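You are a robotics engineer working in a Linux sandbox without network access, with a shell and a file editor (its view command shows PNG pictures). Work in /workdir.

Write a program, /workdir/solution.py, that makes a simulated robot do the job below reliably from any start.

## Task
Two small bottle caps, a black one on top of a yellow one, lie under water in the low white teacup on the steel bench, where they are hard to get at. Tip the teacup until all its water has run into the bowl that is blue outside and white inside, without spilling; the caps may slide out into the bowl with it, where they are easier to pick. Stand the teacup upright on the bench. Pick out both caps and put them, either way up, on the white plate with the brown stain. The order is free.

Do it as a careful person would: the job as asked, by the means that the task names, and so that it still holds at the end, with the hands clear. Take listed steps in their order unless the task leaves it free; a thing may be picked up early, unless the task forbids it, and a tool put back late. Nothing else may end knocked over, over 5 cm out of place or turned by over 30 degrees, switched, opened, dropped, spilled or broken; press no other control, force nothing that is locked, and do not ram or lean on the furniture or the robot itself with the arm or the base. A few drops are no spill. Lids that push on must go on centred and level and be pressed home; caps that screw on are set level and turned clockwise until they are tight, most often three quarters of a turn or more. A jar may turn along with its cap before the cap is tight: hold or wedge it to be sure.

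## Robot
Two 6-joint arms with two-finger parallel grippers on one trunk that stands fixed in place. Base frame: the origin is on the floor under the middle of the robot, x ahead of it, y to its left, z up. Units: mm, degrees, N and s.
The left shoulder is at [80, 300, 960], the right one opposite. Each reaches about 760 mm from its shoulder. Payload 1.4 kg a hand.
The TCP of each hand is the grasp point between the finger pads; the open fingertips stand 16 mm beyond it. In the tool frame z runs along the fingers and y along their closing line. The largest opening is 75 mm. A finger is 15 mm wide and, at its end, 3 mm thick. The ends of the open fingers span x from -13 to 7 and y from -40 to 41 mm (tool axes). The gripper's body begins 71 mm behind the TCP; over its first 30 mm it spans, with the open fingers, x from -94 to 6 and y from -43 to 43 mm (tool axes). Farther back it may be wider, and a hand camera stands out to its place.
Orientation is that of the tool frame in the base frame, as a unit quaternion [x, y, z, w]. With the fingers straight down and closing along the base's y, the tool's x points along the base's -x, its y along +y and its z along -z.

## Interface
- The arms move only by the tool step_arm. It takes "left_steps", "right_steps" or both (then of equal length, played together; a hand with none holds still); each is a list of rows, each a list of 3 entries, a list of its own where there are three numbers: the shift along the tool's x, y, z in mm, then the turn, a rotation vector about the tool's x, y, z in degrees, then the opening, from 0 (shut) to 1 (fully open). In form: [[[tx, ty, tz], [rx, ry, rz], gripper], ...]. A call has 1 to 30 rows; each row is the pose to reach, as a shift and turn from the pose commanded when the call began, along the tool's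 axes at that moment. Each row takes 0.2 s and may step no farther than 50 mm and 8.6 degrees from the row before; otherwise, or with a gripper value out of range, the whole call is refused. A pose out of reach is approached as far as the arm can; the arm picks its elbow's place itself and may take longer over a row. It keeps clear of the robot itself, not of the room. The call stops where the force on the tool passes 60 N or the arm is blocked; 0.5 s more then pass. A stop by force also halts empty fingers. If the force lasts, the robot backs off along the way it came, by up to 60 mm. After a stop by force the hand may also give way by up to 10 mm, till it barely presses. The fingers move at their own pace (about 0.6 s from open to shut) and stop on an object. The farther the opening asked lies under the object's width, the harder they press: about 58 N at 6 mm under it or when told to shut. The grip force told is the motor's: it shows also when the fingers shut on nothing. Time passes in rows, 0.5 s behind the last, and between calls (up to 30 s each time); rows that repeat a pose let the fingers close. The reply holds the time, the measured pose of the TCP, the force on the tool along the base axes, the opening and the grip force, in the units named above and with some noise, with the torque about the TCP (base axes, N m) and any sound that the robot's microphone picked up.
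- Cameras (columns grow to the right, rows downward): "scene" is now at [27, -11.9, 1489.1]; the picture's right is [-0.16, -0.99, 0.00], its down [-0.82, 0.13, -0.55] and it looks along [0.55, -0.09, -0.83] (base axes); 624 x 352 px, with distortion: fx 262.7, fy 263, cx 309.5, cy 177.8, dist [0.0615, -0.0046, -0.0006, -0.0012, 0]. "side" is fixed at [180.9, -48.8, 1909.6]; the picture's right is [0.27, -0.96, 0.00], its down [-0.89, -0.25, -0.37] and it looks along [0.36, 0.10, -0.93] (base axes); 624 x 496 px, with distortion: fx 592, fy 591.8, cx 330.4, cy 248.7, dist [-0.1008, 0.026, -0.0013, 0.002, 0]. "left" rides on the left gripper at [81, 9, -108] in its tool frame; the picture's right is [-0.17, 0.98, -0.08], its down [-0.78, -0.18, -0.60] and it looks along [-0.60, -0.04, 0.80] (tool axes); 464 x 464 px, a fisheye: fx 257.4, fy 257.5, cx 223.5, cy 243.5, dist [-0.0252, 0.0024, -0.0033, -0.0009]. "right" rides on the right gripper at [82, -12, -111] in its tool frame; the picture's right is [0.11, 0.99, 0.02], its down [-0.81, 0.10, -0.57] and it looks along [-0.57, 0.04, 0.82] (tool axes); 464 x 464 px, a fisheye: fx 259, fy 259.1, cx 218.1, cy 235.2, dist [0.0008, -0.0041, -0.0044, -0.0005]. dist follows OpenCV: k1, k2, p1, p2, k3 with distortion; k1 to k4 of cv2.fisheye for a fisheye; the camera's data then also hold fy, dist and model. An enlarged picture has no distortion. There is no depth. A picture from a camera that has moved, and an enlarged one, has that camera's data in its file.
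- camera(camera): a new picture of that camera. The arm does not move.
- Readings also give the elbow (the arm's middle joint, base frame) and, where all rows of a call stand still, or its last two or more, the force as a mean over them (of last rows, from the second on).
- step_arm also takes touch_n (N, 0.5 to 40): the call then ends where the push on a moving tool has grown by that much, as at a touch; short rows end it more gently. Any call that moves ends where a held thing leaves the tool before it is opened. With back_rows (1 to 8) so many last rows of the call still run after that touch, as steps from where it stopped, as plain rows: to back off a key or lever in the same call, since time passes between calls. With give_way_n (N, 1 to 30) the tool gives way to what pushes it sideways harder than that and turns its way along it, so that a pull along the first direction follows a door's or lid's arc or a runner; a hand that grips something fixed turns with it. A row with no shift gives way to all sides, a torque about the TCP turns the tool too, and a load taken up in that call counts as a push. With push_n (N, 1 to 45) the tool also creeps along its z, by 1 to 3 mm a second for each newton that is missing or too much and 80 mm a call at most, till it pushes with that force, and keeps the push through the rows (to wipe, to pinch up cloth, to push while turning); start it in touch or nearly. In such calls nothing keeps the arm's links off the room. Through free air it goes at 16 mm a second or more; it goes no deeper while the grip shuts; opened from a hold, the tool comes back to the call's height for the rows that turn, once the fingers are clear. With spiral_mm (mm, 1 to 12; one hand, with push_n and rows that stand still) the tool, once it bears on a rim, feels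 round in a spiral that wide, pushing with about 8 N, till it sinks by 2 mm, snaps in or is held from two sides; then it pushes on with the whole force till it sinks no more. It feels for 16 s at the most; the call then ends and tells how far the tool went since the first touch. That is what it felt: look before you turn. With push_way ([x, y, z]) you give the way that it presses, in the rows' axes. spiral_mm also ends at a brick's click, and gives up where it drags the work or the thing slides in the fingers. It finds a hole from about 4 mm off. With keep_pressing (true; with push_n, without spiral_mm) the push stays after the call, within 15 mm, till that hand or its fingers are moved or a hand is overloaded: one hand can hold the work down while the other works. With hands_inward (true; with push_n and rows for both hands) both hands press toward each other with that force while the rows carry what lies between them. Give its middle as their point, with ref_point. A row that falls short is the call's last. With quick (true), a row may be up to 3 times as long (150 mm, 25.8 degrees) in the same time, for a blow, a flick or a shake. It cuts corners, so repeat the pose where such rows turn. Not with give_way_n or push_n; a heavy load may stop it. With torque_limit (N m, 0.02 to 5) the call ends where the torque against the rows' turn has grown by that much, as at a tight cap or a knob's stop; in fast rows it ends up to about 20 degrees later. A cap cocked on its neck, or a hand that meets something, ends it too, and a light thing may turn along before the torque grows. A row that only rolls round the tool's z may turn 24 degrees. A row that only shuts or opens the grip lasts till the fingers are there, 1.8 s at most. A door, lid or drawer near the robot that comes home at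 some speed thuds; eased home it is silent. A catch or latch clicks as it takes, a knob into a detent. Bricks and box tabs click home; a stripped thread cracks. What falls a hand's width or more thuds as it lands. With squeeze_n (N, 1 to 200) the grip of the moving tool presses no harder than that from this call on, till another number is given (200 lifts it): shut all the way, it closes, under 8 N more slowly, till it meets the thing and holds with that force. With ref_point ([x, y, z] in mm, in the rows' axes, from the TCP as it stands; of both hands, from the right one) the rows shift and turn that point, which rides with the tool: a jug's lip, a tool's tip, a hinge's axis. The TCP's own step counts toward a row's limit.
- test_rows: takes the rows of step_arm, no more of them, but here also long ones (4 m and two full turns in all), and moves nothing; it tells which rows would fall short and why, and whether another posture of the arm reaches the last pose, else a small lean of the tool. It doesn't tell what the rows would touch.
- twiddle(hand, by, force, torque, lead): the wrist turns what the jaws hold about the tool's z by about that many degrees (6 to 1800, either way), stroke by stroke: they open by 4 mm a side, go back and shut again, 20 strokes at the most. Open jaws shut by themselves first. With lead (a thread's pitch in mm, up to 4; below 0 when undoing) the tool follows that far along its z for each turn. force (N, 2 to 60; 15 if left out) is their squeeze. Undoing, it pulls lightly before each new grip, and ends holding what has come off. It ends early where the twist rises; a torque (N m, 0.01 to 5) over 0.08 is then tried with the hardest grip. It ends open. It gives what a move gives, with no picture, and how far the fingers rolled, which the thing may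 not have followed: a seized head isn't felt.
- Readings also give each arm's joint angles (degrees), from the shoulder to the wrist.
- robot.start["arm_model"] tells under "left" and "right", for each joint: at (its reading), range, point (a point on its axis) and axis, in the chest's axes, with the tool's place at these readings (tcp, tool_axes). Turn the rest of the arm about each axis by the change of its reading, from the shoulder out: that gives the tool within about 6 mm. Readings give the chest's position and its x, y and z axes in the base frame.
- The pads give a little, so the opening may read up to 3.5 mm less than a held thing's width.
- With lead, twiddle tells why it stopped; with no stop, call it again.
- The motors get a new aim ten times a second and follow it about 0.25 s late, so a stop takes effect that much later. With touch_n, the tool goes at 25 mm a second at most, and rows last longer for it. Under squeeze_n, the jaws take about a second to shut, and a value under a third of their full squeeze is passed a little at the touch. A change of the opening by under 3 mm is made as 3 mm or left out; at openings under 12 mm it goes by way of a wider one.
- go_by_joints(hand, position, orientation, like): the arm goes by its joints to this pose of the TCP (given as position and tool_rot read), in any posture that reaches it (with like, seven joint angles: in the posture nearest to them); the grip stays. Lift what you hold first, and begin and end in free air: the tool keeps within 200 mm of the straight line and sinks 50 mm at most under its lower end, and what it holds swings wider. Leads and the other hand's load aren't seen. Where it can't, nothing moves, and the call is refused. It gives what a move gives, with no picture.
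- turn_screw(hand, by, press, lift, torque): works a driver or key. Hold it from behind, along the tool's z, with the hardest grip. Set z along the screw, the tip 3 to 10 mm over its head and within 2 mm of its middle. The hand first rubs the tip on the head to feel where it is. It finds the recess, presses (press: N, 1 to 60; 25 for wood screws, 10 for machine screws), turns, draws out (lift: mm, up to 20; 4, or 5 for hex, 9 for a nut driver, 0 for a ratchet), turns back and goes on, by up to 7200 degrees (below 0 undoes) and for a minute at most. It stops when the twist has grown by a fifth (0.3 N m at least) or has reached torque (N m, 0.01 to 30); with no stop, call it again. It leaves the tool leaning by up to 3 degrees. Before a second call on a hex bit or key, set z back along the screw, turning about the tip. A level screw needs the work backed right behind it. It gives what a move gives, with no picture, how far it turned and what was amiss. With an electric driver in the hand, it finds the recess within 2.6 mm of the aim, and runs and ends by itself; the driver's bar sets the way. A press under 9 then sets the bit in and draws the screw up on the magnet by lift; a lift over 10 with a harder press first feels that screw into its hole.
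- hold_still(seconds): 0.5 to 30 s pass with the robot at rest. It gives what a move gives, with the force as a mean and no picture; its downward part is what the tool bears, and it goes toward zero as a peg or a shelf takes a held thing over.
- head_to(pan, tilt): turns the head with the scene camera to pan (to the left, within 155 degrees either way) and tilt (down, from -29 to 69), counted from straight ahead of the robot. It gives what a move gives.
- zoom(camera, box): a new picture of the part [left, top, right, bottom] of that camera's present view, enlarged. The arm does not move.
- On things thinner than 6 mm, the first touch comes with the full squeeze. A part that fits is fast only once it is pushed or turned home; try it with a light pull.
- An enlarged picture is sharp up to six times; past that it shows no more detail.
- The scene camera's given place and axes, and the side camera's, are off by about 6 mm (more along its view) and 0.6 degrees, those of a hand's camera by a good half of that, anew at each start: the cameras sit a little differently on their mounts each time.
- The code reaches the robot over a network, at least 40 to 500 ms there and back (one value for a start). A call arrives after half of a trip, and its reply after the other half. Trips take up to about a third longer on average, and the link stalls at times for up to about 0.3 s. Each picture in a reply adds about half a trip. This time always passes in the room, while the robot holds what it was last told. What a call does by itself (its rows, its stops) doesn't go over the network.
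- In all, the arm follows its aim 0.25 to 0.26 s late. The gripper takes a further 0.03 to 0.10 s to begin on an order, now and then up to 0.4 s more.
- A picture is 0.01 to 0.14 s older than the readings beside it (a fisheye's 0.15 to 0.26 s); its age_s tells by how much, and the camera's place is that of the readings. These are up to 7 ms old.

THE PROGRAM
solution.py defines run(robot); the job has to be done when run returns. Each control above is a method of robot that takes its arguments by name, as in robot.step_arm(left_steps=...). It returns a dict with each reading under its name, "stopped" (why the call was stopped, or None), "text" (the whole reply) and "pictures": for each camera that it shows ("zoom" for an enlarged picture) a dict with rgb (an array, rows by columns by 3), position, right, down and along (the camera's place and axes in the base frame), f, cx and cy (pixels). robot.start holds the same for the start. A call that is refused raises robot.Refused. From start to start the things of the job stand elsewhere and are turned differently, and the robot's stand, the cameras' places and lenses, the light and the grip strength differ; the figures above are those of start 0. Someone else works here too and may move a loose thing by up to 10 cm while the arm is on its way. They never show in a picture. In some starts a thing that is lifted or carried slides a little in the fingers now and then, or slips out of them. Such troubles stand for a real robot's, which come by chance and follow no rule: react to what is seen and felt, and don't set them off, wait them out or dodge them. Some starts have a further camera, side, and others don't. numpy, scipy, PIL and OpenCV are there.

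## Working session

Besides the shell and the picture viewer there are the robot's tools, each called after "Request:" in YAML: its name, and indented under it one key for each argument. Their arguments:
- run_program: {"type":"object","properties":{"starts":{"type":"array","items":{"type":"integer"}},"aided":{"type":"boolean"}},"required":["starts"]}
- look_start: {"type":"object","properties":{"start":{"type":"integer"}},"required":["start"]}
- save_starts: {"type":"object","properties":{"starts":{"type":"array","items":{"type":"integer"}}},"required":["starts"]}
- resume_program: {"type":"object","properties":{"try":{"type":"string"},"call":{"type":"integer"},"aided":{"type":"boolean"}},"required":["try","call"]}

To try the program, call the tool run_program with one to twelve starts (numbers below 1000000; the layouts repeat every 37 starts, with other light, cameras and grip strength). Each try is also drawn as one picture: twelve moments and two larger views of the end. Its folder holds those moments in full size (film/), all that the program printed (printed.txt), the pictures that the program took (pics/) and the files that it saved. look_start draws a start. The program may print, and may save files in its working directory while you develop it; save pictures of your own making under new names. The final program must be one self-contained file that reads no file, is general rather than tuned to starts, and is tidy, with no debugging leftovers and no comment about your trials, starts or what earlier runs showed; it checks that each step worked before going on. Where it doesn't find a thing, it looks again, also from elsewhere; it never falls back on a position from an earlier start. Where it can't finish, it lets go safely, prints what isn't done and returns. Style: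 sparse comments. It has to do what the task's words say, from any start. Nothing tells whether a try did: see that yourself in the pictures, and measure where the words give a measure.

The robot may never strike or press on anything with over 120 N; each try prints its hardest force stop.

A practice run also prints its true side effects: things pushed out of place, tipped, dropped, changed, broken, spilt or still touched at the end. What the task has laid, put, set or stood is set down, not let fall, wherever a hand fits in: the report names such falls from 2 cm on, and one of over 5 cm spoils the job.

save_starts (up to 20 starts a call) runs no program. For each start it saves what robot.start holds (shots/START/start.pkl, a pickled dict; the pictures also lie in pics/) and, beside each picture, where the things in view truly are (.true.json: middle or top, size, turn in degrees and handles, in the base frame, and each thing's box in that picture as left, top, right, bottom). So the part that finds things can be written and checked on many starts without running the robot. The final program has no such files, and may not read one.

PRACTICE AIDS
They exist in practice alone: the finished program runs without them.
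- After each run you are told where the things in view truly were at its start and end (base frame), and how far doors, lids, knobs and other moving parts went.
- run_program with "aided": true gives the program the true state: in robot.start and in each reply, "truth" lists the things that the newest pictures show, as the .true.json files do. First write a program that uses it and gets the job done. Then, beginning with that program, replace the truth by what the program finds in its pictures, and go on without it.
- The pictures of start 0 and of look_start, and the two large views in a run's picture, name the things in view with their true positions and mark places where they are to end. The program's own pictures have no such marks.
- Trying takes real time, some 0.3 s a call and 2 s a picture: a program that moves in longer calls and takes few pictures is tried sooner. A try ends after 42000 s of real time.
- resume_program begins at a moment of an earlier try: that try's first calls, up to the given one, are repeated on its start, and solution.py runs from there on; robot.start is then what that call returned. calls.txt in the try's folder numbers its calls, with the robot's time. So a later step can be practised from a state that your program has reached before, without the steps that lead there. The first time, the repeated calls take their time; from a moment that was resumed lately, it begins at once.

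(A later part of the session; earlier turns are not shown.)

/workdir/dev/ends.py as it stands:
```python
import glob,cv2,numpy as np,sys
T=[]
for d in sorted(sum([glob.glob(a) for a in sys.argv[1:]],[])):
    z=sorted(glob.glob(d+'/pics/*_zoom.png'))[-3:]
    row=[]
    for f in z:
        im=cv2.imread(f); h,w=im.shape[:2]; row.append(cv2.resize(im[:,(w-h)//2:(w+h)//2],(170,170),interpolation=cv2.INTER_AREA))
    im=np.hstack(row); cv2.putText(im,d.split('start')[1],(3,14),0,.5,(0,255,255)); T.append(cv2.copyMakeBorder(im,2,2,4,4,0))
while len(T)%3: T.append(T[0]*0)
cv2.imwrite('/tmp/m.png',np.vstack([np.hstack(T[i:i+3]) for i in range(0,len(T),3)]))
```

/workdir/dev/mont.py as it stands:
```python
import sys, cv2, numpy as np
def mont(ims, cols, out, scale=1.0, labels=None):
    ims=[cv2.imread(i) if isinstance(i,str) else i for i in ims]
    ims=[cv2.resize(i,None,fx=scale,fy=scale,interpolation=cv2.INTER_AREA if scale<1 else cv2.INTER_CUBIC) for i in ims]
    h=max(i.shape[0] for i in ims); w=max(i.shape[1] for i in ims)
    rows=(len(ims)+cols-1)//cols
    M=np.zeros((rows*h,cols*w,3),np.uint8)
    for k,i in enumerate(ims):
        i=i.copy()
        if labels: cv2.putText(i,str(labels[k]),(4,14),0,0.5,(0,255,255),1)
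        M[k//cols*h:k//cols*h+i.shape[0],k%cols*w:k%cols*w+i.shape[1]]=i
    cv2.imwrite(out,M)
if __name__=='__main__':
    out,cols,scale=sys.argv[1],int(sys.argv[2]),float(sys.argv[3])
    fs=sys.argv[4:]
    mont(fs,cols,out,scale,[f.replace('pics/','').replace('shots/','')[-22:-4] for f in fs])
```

```bash
cd /workdir && ls runs | tail -15 && python3 dev/ends.py 'runs/037_*' && wc -l solution.py && md5sum solution.py && cat runs/037_*989996*/printed.txt
```

```text
036_start744020
036_start863978
036_start889410
037_start16440
037_start165421
037_start19138
037_start202437
037_start225053
037_start282336
037_start406410
037_start546321
037_start567324
037_start726348
037_start876591
037_start989996
1253 solution.py
6cda63f8b84db5f5d0c4f9bead479f4e  solution.py
Not finished (a cap is not to be seen): the yellow cap is not on the plate.
```

```bash
cd /workdir; cat dev/p6_caps.py
```

```text
    # ------------------------------------------------------------ the caps

    def plan_pick(self, arm, cap, other=None):
        """The cheapest way to pinch a cap, as (cost, position, orientation, opening)."""
        floor = self.bench if cap.vessel is None else cap.vessel.level(cap.place)
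        distance = np.inf if other is None else flat_distance(cap.place, other.place)
        off, lean, roll, ahead = grid(np.arange(-100, 101, 10), np.arange(10, 61, 2.5), [0, -7, 7], [0, 6]).T
        az = arm.azimuth(cap.place) + off
        R = turn(heading(az), roll) @ tool(az, lean)
        options = []
        # A cap that lies on the other is taken higher up.
        for opening, lift in grid([57, 50, 44, 39], [0] if distance > 27 else [7, 14] if distance > 13 else [15]):
            p = np.r_[cap.place[:2], floor + 5.5 + lift] + heading(az) * ahead[:, None] - R @ PAD
            shape = arm.shape(opening)
            hand = placed(shape, p, R)
            leeway = np.interp(shape[:, 2:], [-100, -80, -25, -10, 5], [0, 6, 11, 6, 10])
            rise = np.maximum(self.overlap(hand + UP * leeway, 6), 0)
            p = p + UP * rise[:, None]
            free = np.minimum(arm.margin(p, R), arm.margin(p + UP * 24, R))
            cost = (0.1 * np.abs(off) + 0.2 * np.abs(lean - 28) + 0.7 * np.abs(roll) + 0.04 * (57 - opening) ** 2 + 1.5 * lift
                    + 0.15 * ahead ** 2 + rise + 0.5 * rise ** 2 + np.where(free > 2.5, -0.15 * np.minimum(free, 16), np.inf))
            if other is not None:
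                low = hand[..., 2] + rise[:, None] < floor + CAP_HEIGHT
                room = np.where(low, flat_distance(hand, other.place), 99).min(1) - CAP_RADIUS
                cost += 0.5 * np.clip(8 - room, 0, 12) ** 2
            k = cost.argmin()
            options.append((cost[k], p[k], R[k], opening))
            self.why = getattr(self, 'why', {}); self.why[cost[k]] = np.array([off[k], lean[k], roll[k], opening, lift, rise[k], room[k] if other else 99, ahead[k]])  #DBG
        return min(options, key=lambda option: option[0])

    def pick_cap(self, caps):
        """Takes the upper or handier one of the caps; gives that cap, or None."""
        arm, vessel = self.arm, caps[0].vessel
        caps = sorted(caps, key=lambda cap: cap.covered - 0.2 * cap.fullness)
        choices = [(caps[0], caps[1] if len(caps) > 1 else None)]
        if len(caps) > 1 and flat_distance(caps[0].place, caps[1].place) > 27:
            choices.append((caps[1], caps[0]))
        (cost, p, R, arm.opening), cap = min(((self.plan_pick(arm, *c), c[0]) for c in choices), key=lambda c: c[0][0])
        dbg('pick', cap.colour, float(cost), self.why[cost])  #DBG
        if np.isinf(cost):
            raise Trouble('the %s cap cannot be reached' % cap.colour)
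        if not self.travel(*arm.raised(p, R, p[2] + (80 if vessel is self.bowl else 55))):
            return None
        shift = self.cap_shift(cap)
        if shift is None:
            return None
        p = p + shift
        reached = arm.lower(p, R, UP * 24, touching=True, slack=10)
        dbg_aim(self, cap)  #DBG
        if reached:
            arm.grip(0, 6, squeeze=15)
        if reached and arm.gap > EMPTY_GAP:
            self.cap_source = (arm.p, arm.R)
            if arm.follow([(p + UP * 24, R), arm.raised(p, R, p[2] + 50)], 8, 4) and arm.gap > EMPTY_GAP:
                return cap
        self.cap_source = None
        self.release(40, UP * 30)
        return None

    def cap_shift(self, cap):
        """How far the cap lies off its expected place as seen from just above; None if it needs a new plan."""
        vessel, shift = cap.vessel, np.zeros(3)
        if vessel is not None:
            before = vessel.top
            if not self.sight(vessel) or flat_distance(vessel.top, before) > 18:
                return None
            shift = vessel.top - before
        view = self.picture(self.arm.side) if vessel is None else vessel.view
        seen = [c for c in find_caps(view, cap.place + shift, 50, vessel) if c.colour == cap.colour and c.fullness > 0.65]
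        dbg_caps(self, 'hover', view, seen)  #DBG
        if not seen:
            return shift
        moved, along = seen[0].place - cap.place - shift, heading(azimuth(cap.place - view.p))
        dbg('moved', moved, 'shift', shift)  #DBG
        if np.linalg.norm(moved) > 25:
            return None
        return shift + moved - along * (moved @ along) * (1 if vessel is self.bowl else 0.4)

    def plan_lay(self, laid):
        """The pose, from the plate's top, that has the held cap on a free place and as level as can be."""
        arm, plate = self.arm, self.plate
        az = arm.azimuth(plate.top)
        back, aside, lean, roll = grid([-30, -15, 0, 15, 30, 42, 60], [-38, -27, 0, 27, 38], np.arange(10, 68, 3),
                                       [0, -15, 15, -30, 30]).T
        spots = plate.top - heading(az) * back[:, None] + heading(az + 90) * aside[:, None]
        R = tool(az, lean) @ turn(UP, roll)
        tilt = np.arccos(np.minimum((R @ self.cap_source[1][2])[:, 2], 1))
        spots[:, 2] = plate.level(spots) + (8 if arm.gap > EDGE_GAP else 17) + 0.4 * CAP_RADIUS * np.sin(tilt)
        p = spots - R @ PAD
        rise = np.maximum(self.overlap(placed(body_points(arm.camera), p, R), 7), 0)
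        p = p + UP * rise[:, None]
        free, outward = np.minimum(arm.margin(p, R), arm.margin(p + UP * 14, R)), flat_distance(spots, plate.top)
        cost = (25 * tilt + 3 * rise + 0.15 * outward + np.maximum(outward - 42, 0)
                + np.where(free > 2, -0.3 * np.minimum(free, 16), np.inf))
        if not laid:
            cost += 20 * (aside == 0)
        for cap in laid:
            cost += 5 * np.maximum(54 - flat_distance(spots, plate.top + cap), 0)
        if np.isinf(cost.min()):
            raise Trouble('the plate cannot be reached')
        k = cost.argmin()
        dbg('lay', np.array([cost[k], back[k], aside[k], lean[k], roll[k], np.degrees(tilt[k]), rise[k]]))  #DBG
        return p[k] - plate.top, R[k]

    def lay_cap(self, cap, laid):
        """Sets the held cap down on the plate, clear of those at the offsets `laid`; false if it slipped out before."""
        arm, plate = self.arm, self.plate

        def go():
            offset, R = self.plan_lay(laid)
            arrived = self.travel(*arm.raised(plate.top + offset, R, self.bench + 100), 24)
            if arm.gap < EMPTY_GAP:
                raise Trouble('the cap has slipped out')
            return arrived

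        def search():
            self.travel(*arm.raised(*self.cap_source, self.bench + 110))
            self.survey([plate])

        try:
            self.approach(plate, go, search)
            offset, R = self.plan_lay(laid)
            if not any(arm.lower(plate.top + offset, R, UP * 16, True, slack) for slack in (10, 16)):
                raise Trouble('the cap cannot be set down on the plate')
        except Trouble:
            if arm.gap > EMPTY_GAP:
                raise
        dbg_aim(self, None)  #DBG
        width, place = arm.gap, arm.p + arm.R @ PAD
        self.release_cap()
        if EMPTY_GAP < width < EDGE_GAP:
            self.topple(place, azimuth(arm.R[:, 1]), laid)
        elif width > EMPTY_GAP and (cap.fullness < 0.72 or cap.vessel is plate):
            self.topple(place, azimuth(arm.R[:, 1]) + 90, laid)
        return width > EMPTY_GAP

    def release_cap(self):
        """Lets go of the cap and feels that the fingers are empty; a cap that clings to one of them is pressed off."""
        arm = self.arm
        p, R, opening = arm.p, arm.R, arm.gap + 12
        for depth in (0, 16, 26, 36):
            if depth:
                arm.move(p, R, 8, touching=True)
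                arm.grip(opening)
                arm.move(p - UP * depth, R, 6, touching=True)
            self.release(opening, UP * 40)
            arm.grip(0, 6, squeeze=15)
            if arm.gap < EMPTY_GAP:
                self.cap_source = None
                return
        raise Trouble('a cap clings to a finger')

    def topple(self, place, az, laid):
        """Strokes across a place on the plate, along the heading `az` or against it, so that a cap on its edge falls flat."""
        arm, plate, R = self.arm, self.plate, self.arm.R

        def room(way):
            landing = place + way * 23 - plate.top
            return min([95 - np.hypot(*landing[:2])] + [flat_distance(landing, cap) for cap in laid])

        way = max((heading(az), heading(az + 180)), key=room)
        p = np.r_[place[:2], plate.level(place) + 20] - R @ TIP
        if arm.lower(p - way * 26, R, UP * 22):
            arm.move(p + way * 22 + UP * 9, R, 15)
        self.release(30, UP * 25)

    def bench_views(self):
        """Head pictures of the bench, then hand pictures of what the vessels hide, each with the patch to search."""
        self.park(self.arm)
        for _, wide in self.head_views():
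            yield wide, (self.bowl.top + self.plate.top) / 2, 420
        right, left = self.arms
        for arm, vessel in ((right, self.cup), (right, self.bowl), (left, self.plate), (left, self.cup)):
            place = vessel.top + heading(azimuth(vessel.top)) * vessel.radius - UP * vessel.height
            self.use(arm)
            self.look_down(place)
            yield self.picture(arm.side), place, 200

    def caps_on_bench(self, colours):
        """Looks for a dropped cap: one that wasn't there at first, and that a close look bears out."""
        level = self.bench + 7
        known = find_caps(self.first_view, np.r_[self.cup.top[:2], level], 500)
        for view, middle, span in self.bench_views():
            new = [cap for cap in find_caps(view, np.r_[middle[:2], level], span)
                   if cap.colour in colours and cap.fullness > 0.4
                   and all(flat_distance(cap.place, old.place) > 15 for old in known)
                   and all(flat_distance(cap.place, vessel.top) > vessel.wall(8) for vessel in self.vessels)]
            dbg_caps(self, 'wide', view, new)  #DBG
            for cap in new[:2]:
                self.use(min(self.arms, key=lambda arm: self.plan_pick(arm, cap)[0]))
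                self.look_down(cap.place)
                close = self.zoom(self.arm.side, self.picture(self.arm.side), cap.place, 65)
                seen = [c for c in find_caps(close, cap.place, 50) if c.colour == cap.colour and c.fullness > 0.4]
                dbg_caps(self, 'bench', close, seen)  #DBG
                if seen:
                    return seen[:1]
                known.append(cap)
                self.park(self.arm)
        return []

    def caps_from_above(self, vessel, least=0.0):
        if vessel is self.bowl:
            self.look_into(vessel)
        else:
            self.look_down(vessel.top)
            vessel.view = self.picture(self.arm.side)
        view = self.zoom(self.arm.side, vessel.view, vessel.top - UP * (vessel.height - 15), 0.85 * vessel.radius)
        return self.caps_in(vessel, view, least)

    def find_missing(self, colours):
        """The caps of these colours; one that is in the teacup is tipped into the bowl first."""
        for again in (True, True, False):
            caps = [cap for cap in self.caps_from_above(self.bowl) if cap.colour in colours]
            if caps or not again or not any(cap.colour in colours for cap in self.caps_from_above(self.cup, 0.4)):
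                return caps or self.caps_on_bench(colours)
            self.empty_cup(135)

    def move_caps(self):
        plate, relays, fallen = self.plate, 3, set()
        for _ in range(14):
            laid = self.caps_in(plate, plate.view)
            missing = [colour for colour in COLOURS if colour not in [cap.colour for cap in laid]]
            piled = not missing and flat_distance(laid[0].place, laid[1].place) < 24
            askew = [cap.colour for cap in laid if piled or cap.fullness < 0.82 or cap.colour in fallen]
            self.undone = (['the %s cap is not on the plate' % colour for colour in missing]
                           + ['the %s cap is not laid down properly' % colour for colour in askew])
            if missing:
                caps = self.find_missing(missing)
            elif askew and relays:
                caps, relays = [cap for cap in laid if cap.colour in askew], relays - 1
            elif askew:
                break
            else:
                return
            if not caps:
                raise Trouble('a cap is not to be seen')
            offsets = {cap.colour: cap.place - plate.top for cap in laid}
            cap = self.pick_cap(caps)
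            if cap is not None:
                set_down = self.lay_cap(cap, [offset for colour, offset in offsets.items() if colour != cap.colour])
                fallen = fallen - {cap.colour} if set_down else fallen | {cap.colour, *missing}
            self.use(self.arms[0])
            self.survey_all()
        raise Trouble('too many tries at the caps')

    # ------------------------------------------------------------ the whole

    def work(self):
        self.survey_all()
        self.look_into(self.bowl)
        self.empty_cup(120)
        del self.undone[0]
        self.move_caps()
        if not self.cup.upright():
            self.undone = ['the teacup does not stand upright']
            self.empty_cup(120)
        self.undone = []

    def let_go(self):
        """Sets down whatever the hand still holds, and takes it clear."""
        arm = self.arm
        if self.held is not None:
            self.stand_cup()
        elif self.cap_source is not None:
            self.travel(*arm.raised(*self.cap_source, self.bench + 110))
            arm.lower(*self.cap_source, UP * 24, touching=True)
            self.release(arm.gap + 12, UP * 40)
        self.park(arm)


def run(robot):
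    job = Job(robot)
    for step in (job.work, job.let_go):
        try:
            step()
        except Exception as trouble:
            import traceback; dbg(traceback.format_exc())  #DBG
            print('Not finished (%s): %s.' % (trouble, ', '.join(job.undone) or 'the hand is not parked'))
```

View /tmp/m.png

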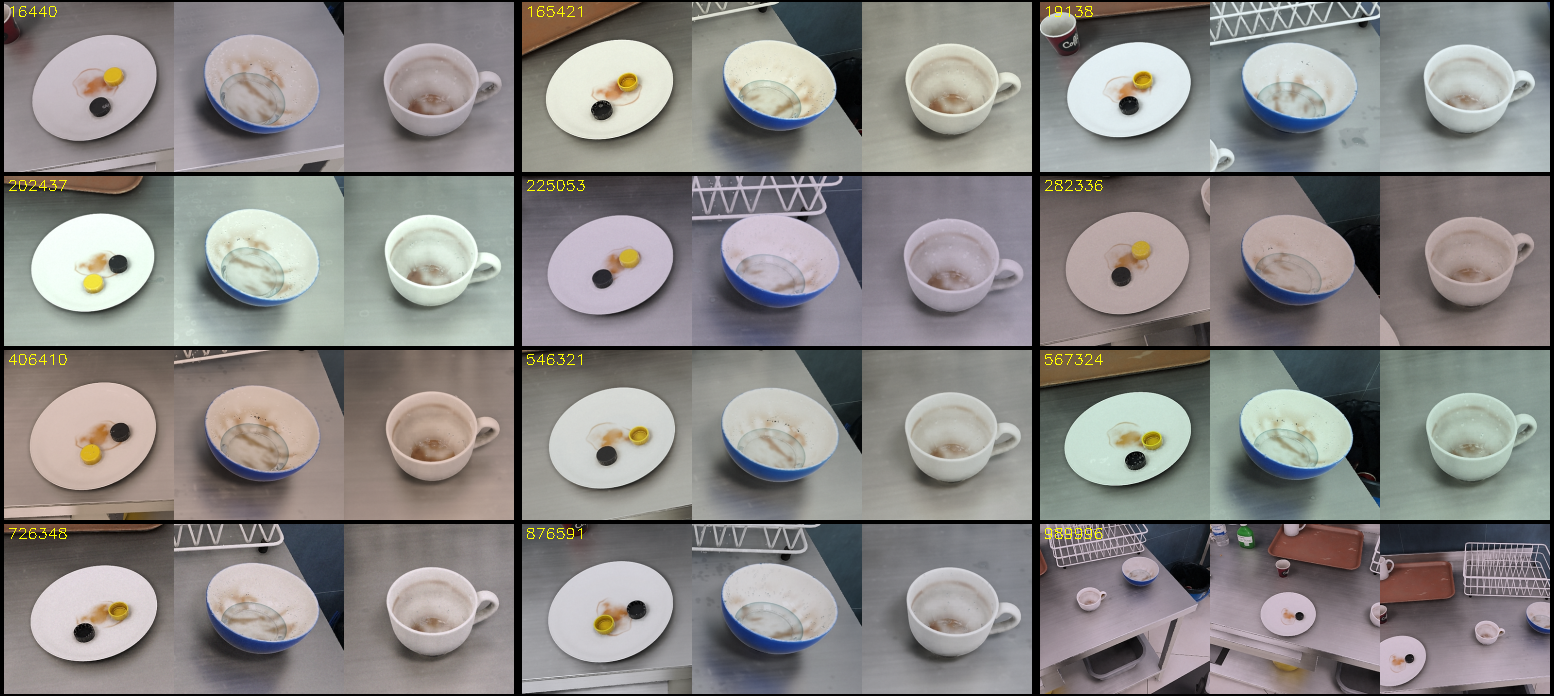

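```bash
cd /workdir && ls runs/037_start989996 runs/037_start989996/pics | grep -v json | tr '\n' ' '; echo; cut -c1-170 runs/037_start989996/calls.txt | tail -110
```

```text
runs/037_start989996: calls.txt film film.png pics printed.txt solution.py  runs/037_start989996/pics: 000_left.png 000_right.png 000_scene.png 000_side.png 005_scene.png 006_zoom.png 007_zoom.png 008_zoom.png 009_zoom.png 012_right.png 014_right.png 015_zoom.png 024_right.png 036_right.png 038_scene.png 039_zoom.png 040_zoom.png 051_scene.png 052_zoom.png 053_zoom.png 054_zoom.png 055_zoom.png 058_right.png 059_zoom.png 062_right.png 071_right.png 073_right.png 077_scene.png 078_zoom.png 079_zoom.png 089_scene.png 090_zoom.png 091_zoom.png 092_zoom.png 093_zoom.png 095_right.png 096_zoom.png 099_right.png 107_right.png 118_scene.png 119_zoom.png 120_zoom.png 121_zoom.png 122_zoom.png 124_right.png 125_zoom.png 127_right.png 128_zoom.png 132_scene.png 133_zoom.png 135_scene.png 136_zoom.png 138_scene.png 139_zoom.png 141_scene.png 142_zoom.png 144_right.png 146_right.png 150_left.png 152_left.png 155_left.png 
21 44.6 s step_arm
22 48.1 s step_arm
23 51.5 s step_arm
24 55.0 s step_arm
25 58.0 s step_arm
26 63.5 s step_arm
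27 63.6 s camera
28 65.0 s head_to
29 65.2 s camera
30 65.4 s zoom
31 65.8 s zoom
32 71.3 s step_arm
33 73.5 s step_arm
34 76.0 s step_arm
35 78.2 s step_arm
36 80.9 s step_arm
37 86.2 s step_arm
38 87.3 s head_to
39 87.5 s camera
40 87.7 s zoom
41 88.1 s zoom
42 88.5 s zoom
43 89.0 s zoom
44 94.4 s step_arm
45 94.5 s camera
46 94.9 s zoom
47 101.4 s step_arm
48 101.5 s camera
49 104.2 s step_arm
50 106.7 s step_arm
51 108.3 s step_arm
52 111.4 s step_arm
53 114.1 s step_arm
54 117.4 s step_arm
55 117.5 s camera
56 118.5 s step_arm
57 118.6 s camera
58 121.8 s step_arm
59 122.9 s head_to
60 123.1 s camera
61 123.3 s zoom
62 123.7 s zoom
63 130.2 s step_arm
64 132.0 s step_arm
65 134.3 s step_arm
66 136.3 s step_arm
67 143.0 s step_arm
68 144.0 s step_arm
69 145.2 s head_to
70 145.3 s camera
71 145.5 s zoom
72 146.0 s zoom
73 146.4 s zoom
74 146.9 s zoom
75 152.3 s step_arm
76 152.5 s camera
77 152.8 s zoom
78 159.3 s step_arm
79 159.4 s camera
80 162.5 s step_arm
81 164.7 s step_arm
82 168.0 s step_arm
83 170.6 s step_arm
84 177.4 s step_arm
85 177.5 s camera
86 180.4 s step_arm
87 182.7 s step_arm
88 184.9 s step_arm
89 187.2 s step_arm
90 191.2 s step_arm
91 197.9 s step_arm
92 199.4 s step_arm
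93 200.5 s head_to
94 200.7 s camera
95 200.9 s zoom
96 201.2 s zoom
97 201.7 s zoom
98 202.1 s zoom
99 207.3 s step_arm
100 207.4 s camera
101 207.7 s zoom
102 210.9 s step_arm
103 211.0 s camera
104 211.2 s zoom
105 216.9 s step_arm
106 218.1 s head_to
107 218.2 s camera
108 218.4 s zoom
109 220.3 s head_to
110 220.5 s camera
111 220.7 s zoom
112 222.9 s head_to
113 223.0 s camera
114 223.2 s zoom
115 225.2 s head_to
116 225.3 s camera
117 225.6 s zoom
118 230.9 s step_arm
119 231.1 s camera
120 234.5 s step_arm
121 234.6 s camera
122 240.0 s step_arm
123 245.1 s step_arm
124 245.2 s camera
125 247.3 s step_arm
126 247.5 s camera
127 253.5 s step_arm
128 253.6 s camera
129 260.4 s step_arm
130 263.1 s step_arm
```

```bash
cd /workdir && R=runs/037_start989996/pics; python3 dev/mont.py /tmp/m.png 4 0.85 $R/095_right.png $R/096_zoom.png $R/099_right.png $R/107_right.png $R/127_right.png $R/144_right.png $R/146_right.png $R/155_left.png; cat dev/p4*.py
```

```text
# ---------------------------------------------------------------- the job

class Job:
    def __init__(self, robot):
        self.robot = robot
        self.arms = Arm(robot, 'right'), Arm(robot, 'left')
        self.cup, self.bowl, self.plate = self.vessels = teacup(), blue_bowl(), white_plate()
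        self.bench = self.handle = self.first_view = None
        self.grasp = self.held = self.firm_gap = self.cap_source = None
        self.undone = ['the teacup is not emptied'] + ['the %s cap is not on the plate' % colour for colour in COLOURS]

    # ------------------------------------------------------------ looking

    def picture(self, camera, box=None):
        arm = self.arm
        for again in (True, True, False):
            if box is None:
                picture = self.robot.camera(camera=camera)['pictures'][camera]
            else:
                picture = self.robot.zoom(camera=camera, box=[int(v) for v in box])['pictures']['zoom']
            if camera == 'scene':
                return View(picture)
            if not again or not arm.has_crept(picture):
                break
            arm.wait(1)
        view = arm.view(picture)
        if self.held is not None:
            view.hide(arm.p + self.held_points() @ arm.R.T)
        return view

    def zoom(self, camera, whole, middle, radius):
        """An enlarged picture of a ball, cut from the view `whole`."""
        px = whole.project(middle + ring(12) @ align(UP, middle - whole.p).T * radius)
        low = np.clip(px.min(0), 0, [whole.w - 24, whole.h - 24])
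        return self.picture(camera, [*low, *np.clip(px.max(0), low + 22, [whole.w - 1, whole.h - 1])])

    def head_views(self):
        """Whole and enlarged pictures of the bench, with the head turned one way after another."""
        for pan, tilt in ((-8, 52), (-28, 50), (14, 50), (-8, 42)):
            self.robot.head_to(pan=pan, tilt=tilt)
            whole = self.picture('scene')
            yield whole, self.picture('scene', np.outer([0.19, 0.81], [whole.w, whole.h]).ravel())

    def survey(self, vessels):
        """Finds vessels with the head camera."""
        for whole, wide in self.head_views():
            self.first_view = self.first_view or wide
            vessels = [v for v in vessels
                       if not (self.spot(v, whole, wide) or (v is self.cup and self.spot_leaning(whole, wide)))]
            if not vessels:
                return
        raise Trouble('the %s is not to be seen' % vessels[0].name)

    def survey_all(self):
        for arm in self.arms:
            self.park(arm)
        self.survey([self.plate, self.bowl, self.cup])

    def spot(self, vessel, whole, wide):
        found = []
        for level in self.arm.kin.hub[2] - np.arange(50, 180, 20) if self.bench is None else [self.bench]:
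            tops = grid(np.arange(270, 840, 4), np.arange(-580, 440, 4), [level + vessel.height])
            found += peaks(tops, rim_scores(wide, vessel.radius, tops, 2, UP), 4, 30)
        found = [top for score, top in sorted(found, key=lambda f: -f[0]) if score > 0.3 and looks_right(wide, vessel, top)]
        for top in found[:3]:
            view = self.zoom('scene', whole, top - UP * vessel.height / 3, vessel.radius + 40)
            share, top, _ = find_near(view, vessel, top, UP, 9, 0.6)
            dbg_fit('spot', view, vessel, share, top, UP)  #DBG
            bench = top[2] - vessel.height if self.bench is None else self.bench
            if share > 0.58 and abs(top[2] - vessel.height - bench) < 22 and looks_right(view, vessel, top):
                self.bench = bench
                vessel.set_surveyed(view, top, UP, bench)
                if vessel is self.cup:
                    self.handle = handle_azimuth(view, vessel)
                return True
        return False

    def spot_leaning(self, whole, wide):
        """Looks near its last place for a teacup that has slipped and come to rest on its handle."""
        cup, steps = self.cup, np.arange(-90, 91, 3)
        if cup.top is None:
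            return False
        tops = np.r_[cup.top[:2], self.bench + cup.height] + grid(steps, steps, [0])
        axes = turn(heading(self.handle + np.arange(30, 151, 5)), 38) @ UP
        guesses = [peaks(tops, rim_scores(wide, cup.radius, tops, 2, axis), 1, 0)[0] + (axis,) for axis in axes]
        view = self.zoom('scene', whole, max(guesses, key=lambda guess: guess[0])[1] - UP * 20, cup.radius + 50)
        share, top, axis = max((fit_vessel(view, cup, top, axis, 8) for _, top, axis in guesses), key=lambda fit: fit[0])
        dbg_fit('lean', view, cup, share, top, axis)  #DBG
        if share > 0.6:
            cup.set_surveyed(view, top, axis, self.bench)
            self.handle = azimuth(axis)
        return share > 0.6

    def sight(self, vessel):
        """Measures a vessel with the hand's camera, which shares the errors of the arm's readings."""
        arm, whole = self.arm, self.picture(self.arm.side)
        slack = 33 if len(arm.sightings) < 2 else 18
        around = vessel.top + grid(np.arange(-120, 121, 4), np.arange(-120, 121, 4), [0])
        for _, guess in [(1, vessel.top)] + peaks(around, rim_scores(whole, vessel.radius, around, 3, vessel.axis), 2, 25):
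            view = self.zoom(arm.side, whole, guess - vessel.axis * 20, vessel.radius + 35) if vessel is self.cup else whole
            overhead = angle(view.p - guess, vessel.axis) < 18
            share, top, axis = find_near(view, vessel, guess, vessel.axis, slack, 0.4 if overhead else 4)
            dbg_fit('sight', view, vessel, share, top, axis)  #DBG
            if share > 0.7 and angle(axis, vessel.axis) < 0.4 * slack and abs(top[2] - vessel.top[2]) < 0.8 * slack:
                if flat_distance(top, vessel.surveyed) > slack:
                    vessel.surveyed = np.r_[top[:2], self.bench + vessel.height]
                p, R = arm.p, arm.R
                vessel.top, vessel.view = arm.calibrate(top, axis, vessel.surveyed) if vessel.upright() else top, view
                view.p, view.R = arm.p + arm.R @ R.T @ (view.p - p), arm.R @ R.T @ view.R
                return True
        return False

    def approach(self, vessel, go, search=None):
        """Calls `go` until the hand's camera finds the vessel where that move took it to be."""
        for _ in range(4):
            planned = vessel.top
            arrived = go()
            if not self.sight(vessel):
                (search or self.survey_all)()
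            elif arrived and flat_distance(vessel.top, planned) < 22:
                return
        raise Trouble('the hand does not get to the %s' % vessel.name)

    def look_down(self, place):
        """Brings the hand's camera as nearly over a place as the arm allows."""
        arm = self.arm
        az = arm.azimuth(place)
        back, high, lean, roll = grid(np.arange(0, 301, 20), np.arange(205, 326, 20), np.arange(0, 71, 7),
                                      [0, -75, 75, -105, 105]).T
        R = tool(az, lean) @ turn(UP, roll)
        eye = np.c_[place[:2] - heading(az)[:2] * back[:, None], self.bench + high]
        p, sight_line = eye - R @ arm.camera, unit(place - eye)
        slant = np.degrees(np.arccos(-sight_line[:, 2]))
        aside = np.degrees(np.arccos(np.minimum((sight_line * (R @ unit([-0.2, 0, 1]))).sum(1), 1)))
        cost = 0.5 * slant + 2 * np.maximum(slant - 32, 0) + 0.08 * high + 2 * np.maximum(aside - 12, 0) + 0.2 * np.abs(roll)
        cost[(arm.margin(p, R) < 4) | (p[:, 2] < self.bench + 125)] = np.inf
        return self.travel(p[cost.argmin()], R[cost.argmin()])

    def look_into(self, vessel):
        self.approach(vessel, lambda: self.look_down(vessel.top))

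    def caps_in(self, vessel, view, least=0.0):
        caps = find_caps(view, np.r_[vessel.top[:2], vessel.level(vessel.top) + 9], int(vessel.radius), vessel)
        caps = [cap for cap in caps if cap.fullness > least and flat_distance(cap.place, vessel.top) < 0.8 * vessel.radius]
        dbg_caps(self, vessel.name, view, caps)  #DBG
        return list({cap.colour: cap for cap in caps[::-1]}.values())

    # ------------------------------------------------------------ moving about

    def overlap(self, P, margin, but=None):
        """How far a set of points has to rise to be clear of the bench and the vessels."""
        need = self.bench + margin - P[..., 2]
        for vessel in self.vessels:
            if vessel is not but and not (vessel is self.cup and self.held is not None):
                need = np.maximum(need, vessel.overlap(P, margin))
        return need.max(-1)

    def travel(self, p, R, speed=30):
        """Goes to a pose, high enough to clear the vessels wherever they stand by now."""
        arm = self.arm
        shape = arm.shape(max(arm.gap, arm.opening))
        for z in self.bench + np.arange(100, 230, 10):
            a, b = arm.raised(arm.p, arm.R, z), arm.raised(p, R, z)
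            way = [a] + arm.arc(a, b)
            swept = np.concatenate([q + shape @ Q.T for q, Q in way])
            if swept[:, 2].min() > self.bench + self.bowl.height + 25 and self.overlap(swept, 22) <= 0:
                break
        return arm.follow(way + [(p, R)], speed)

    def park(self, arm):
        az = 52 * np.sign(arm.kin.hub[1])
        pose = (arm.kin.hub + heading(az) * 280 + UP * 80, tool(az, 15))
        for _ in range(2):
            if np.linalg.norm(arm.p - pose[0]) > 40:
                high = arm.raised(arm.p, arm.R, arm.kin.hub[2] + 55)
                arm.follow([high] + arm.arc(high, pose))

    def use(self, arm):
        if arm is not self.arm:
            self.park(self.arm)
            self.arm = arm
        if not arm.sightings:
            self.look_into(self.plate)
```

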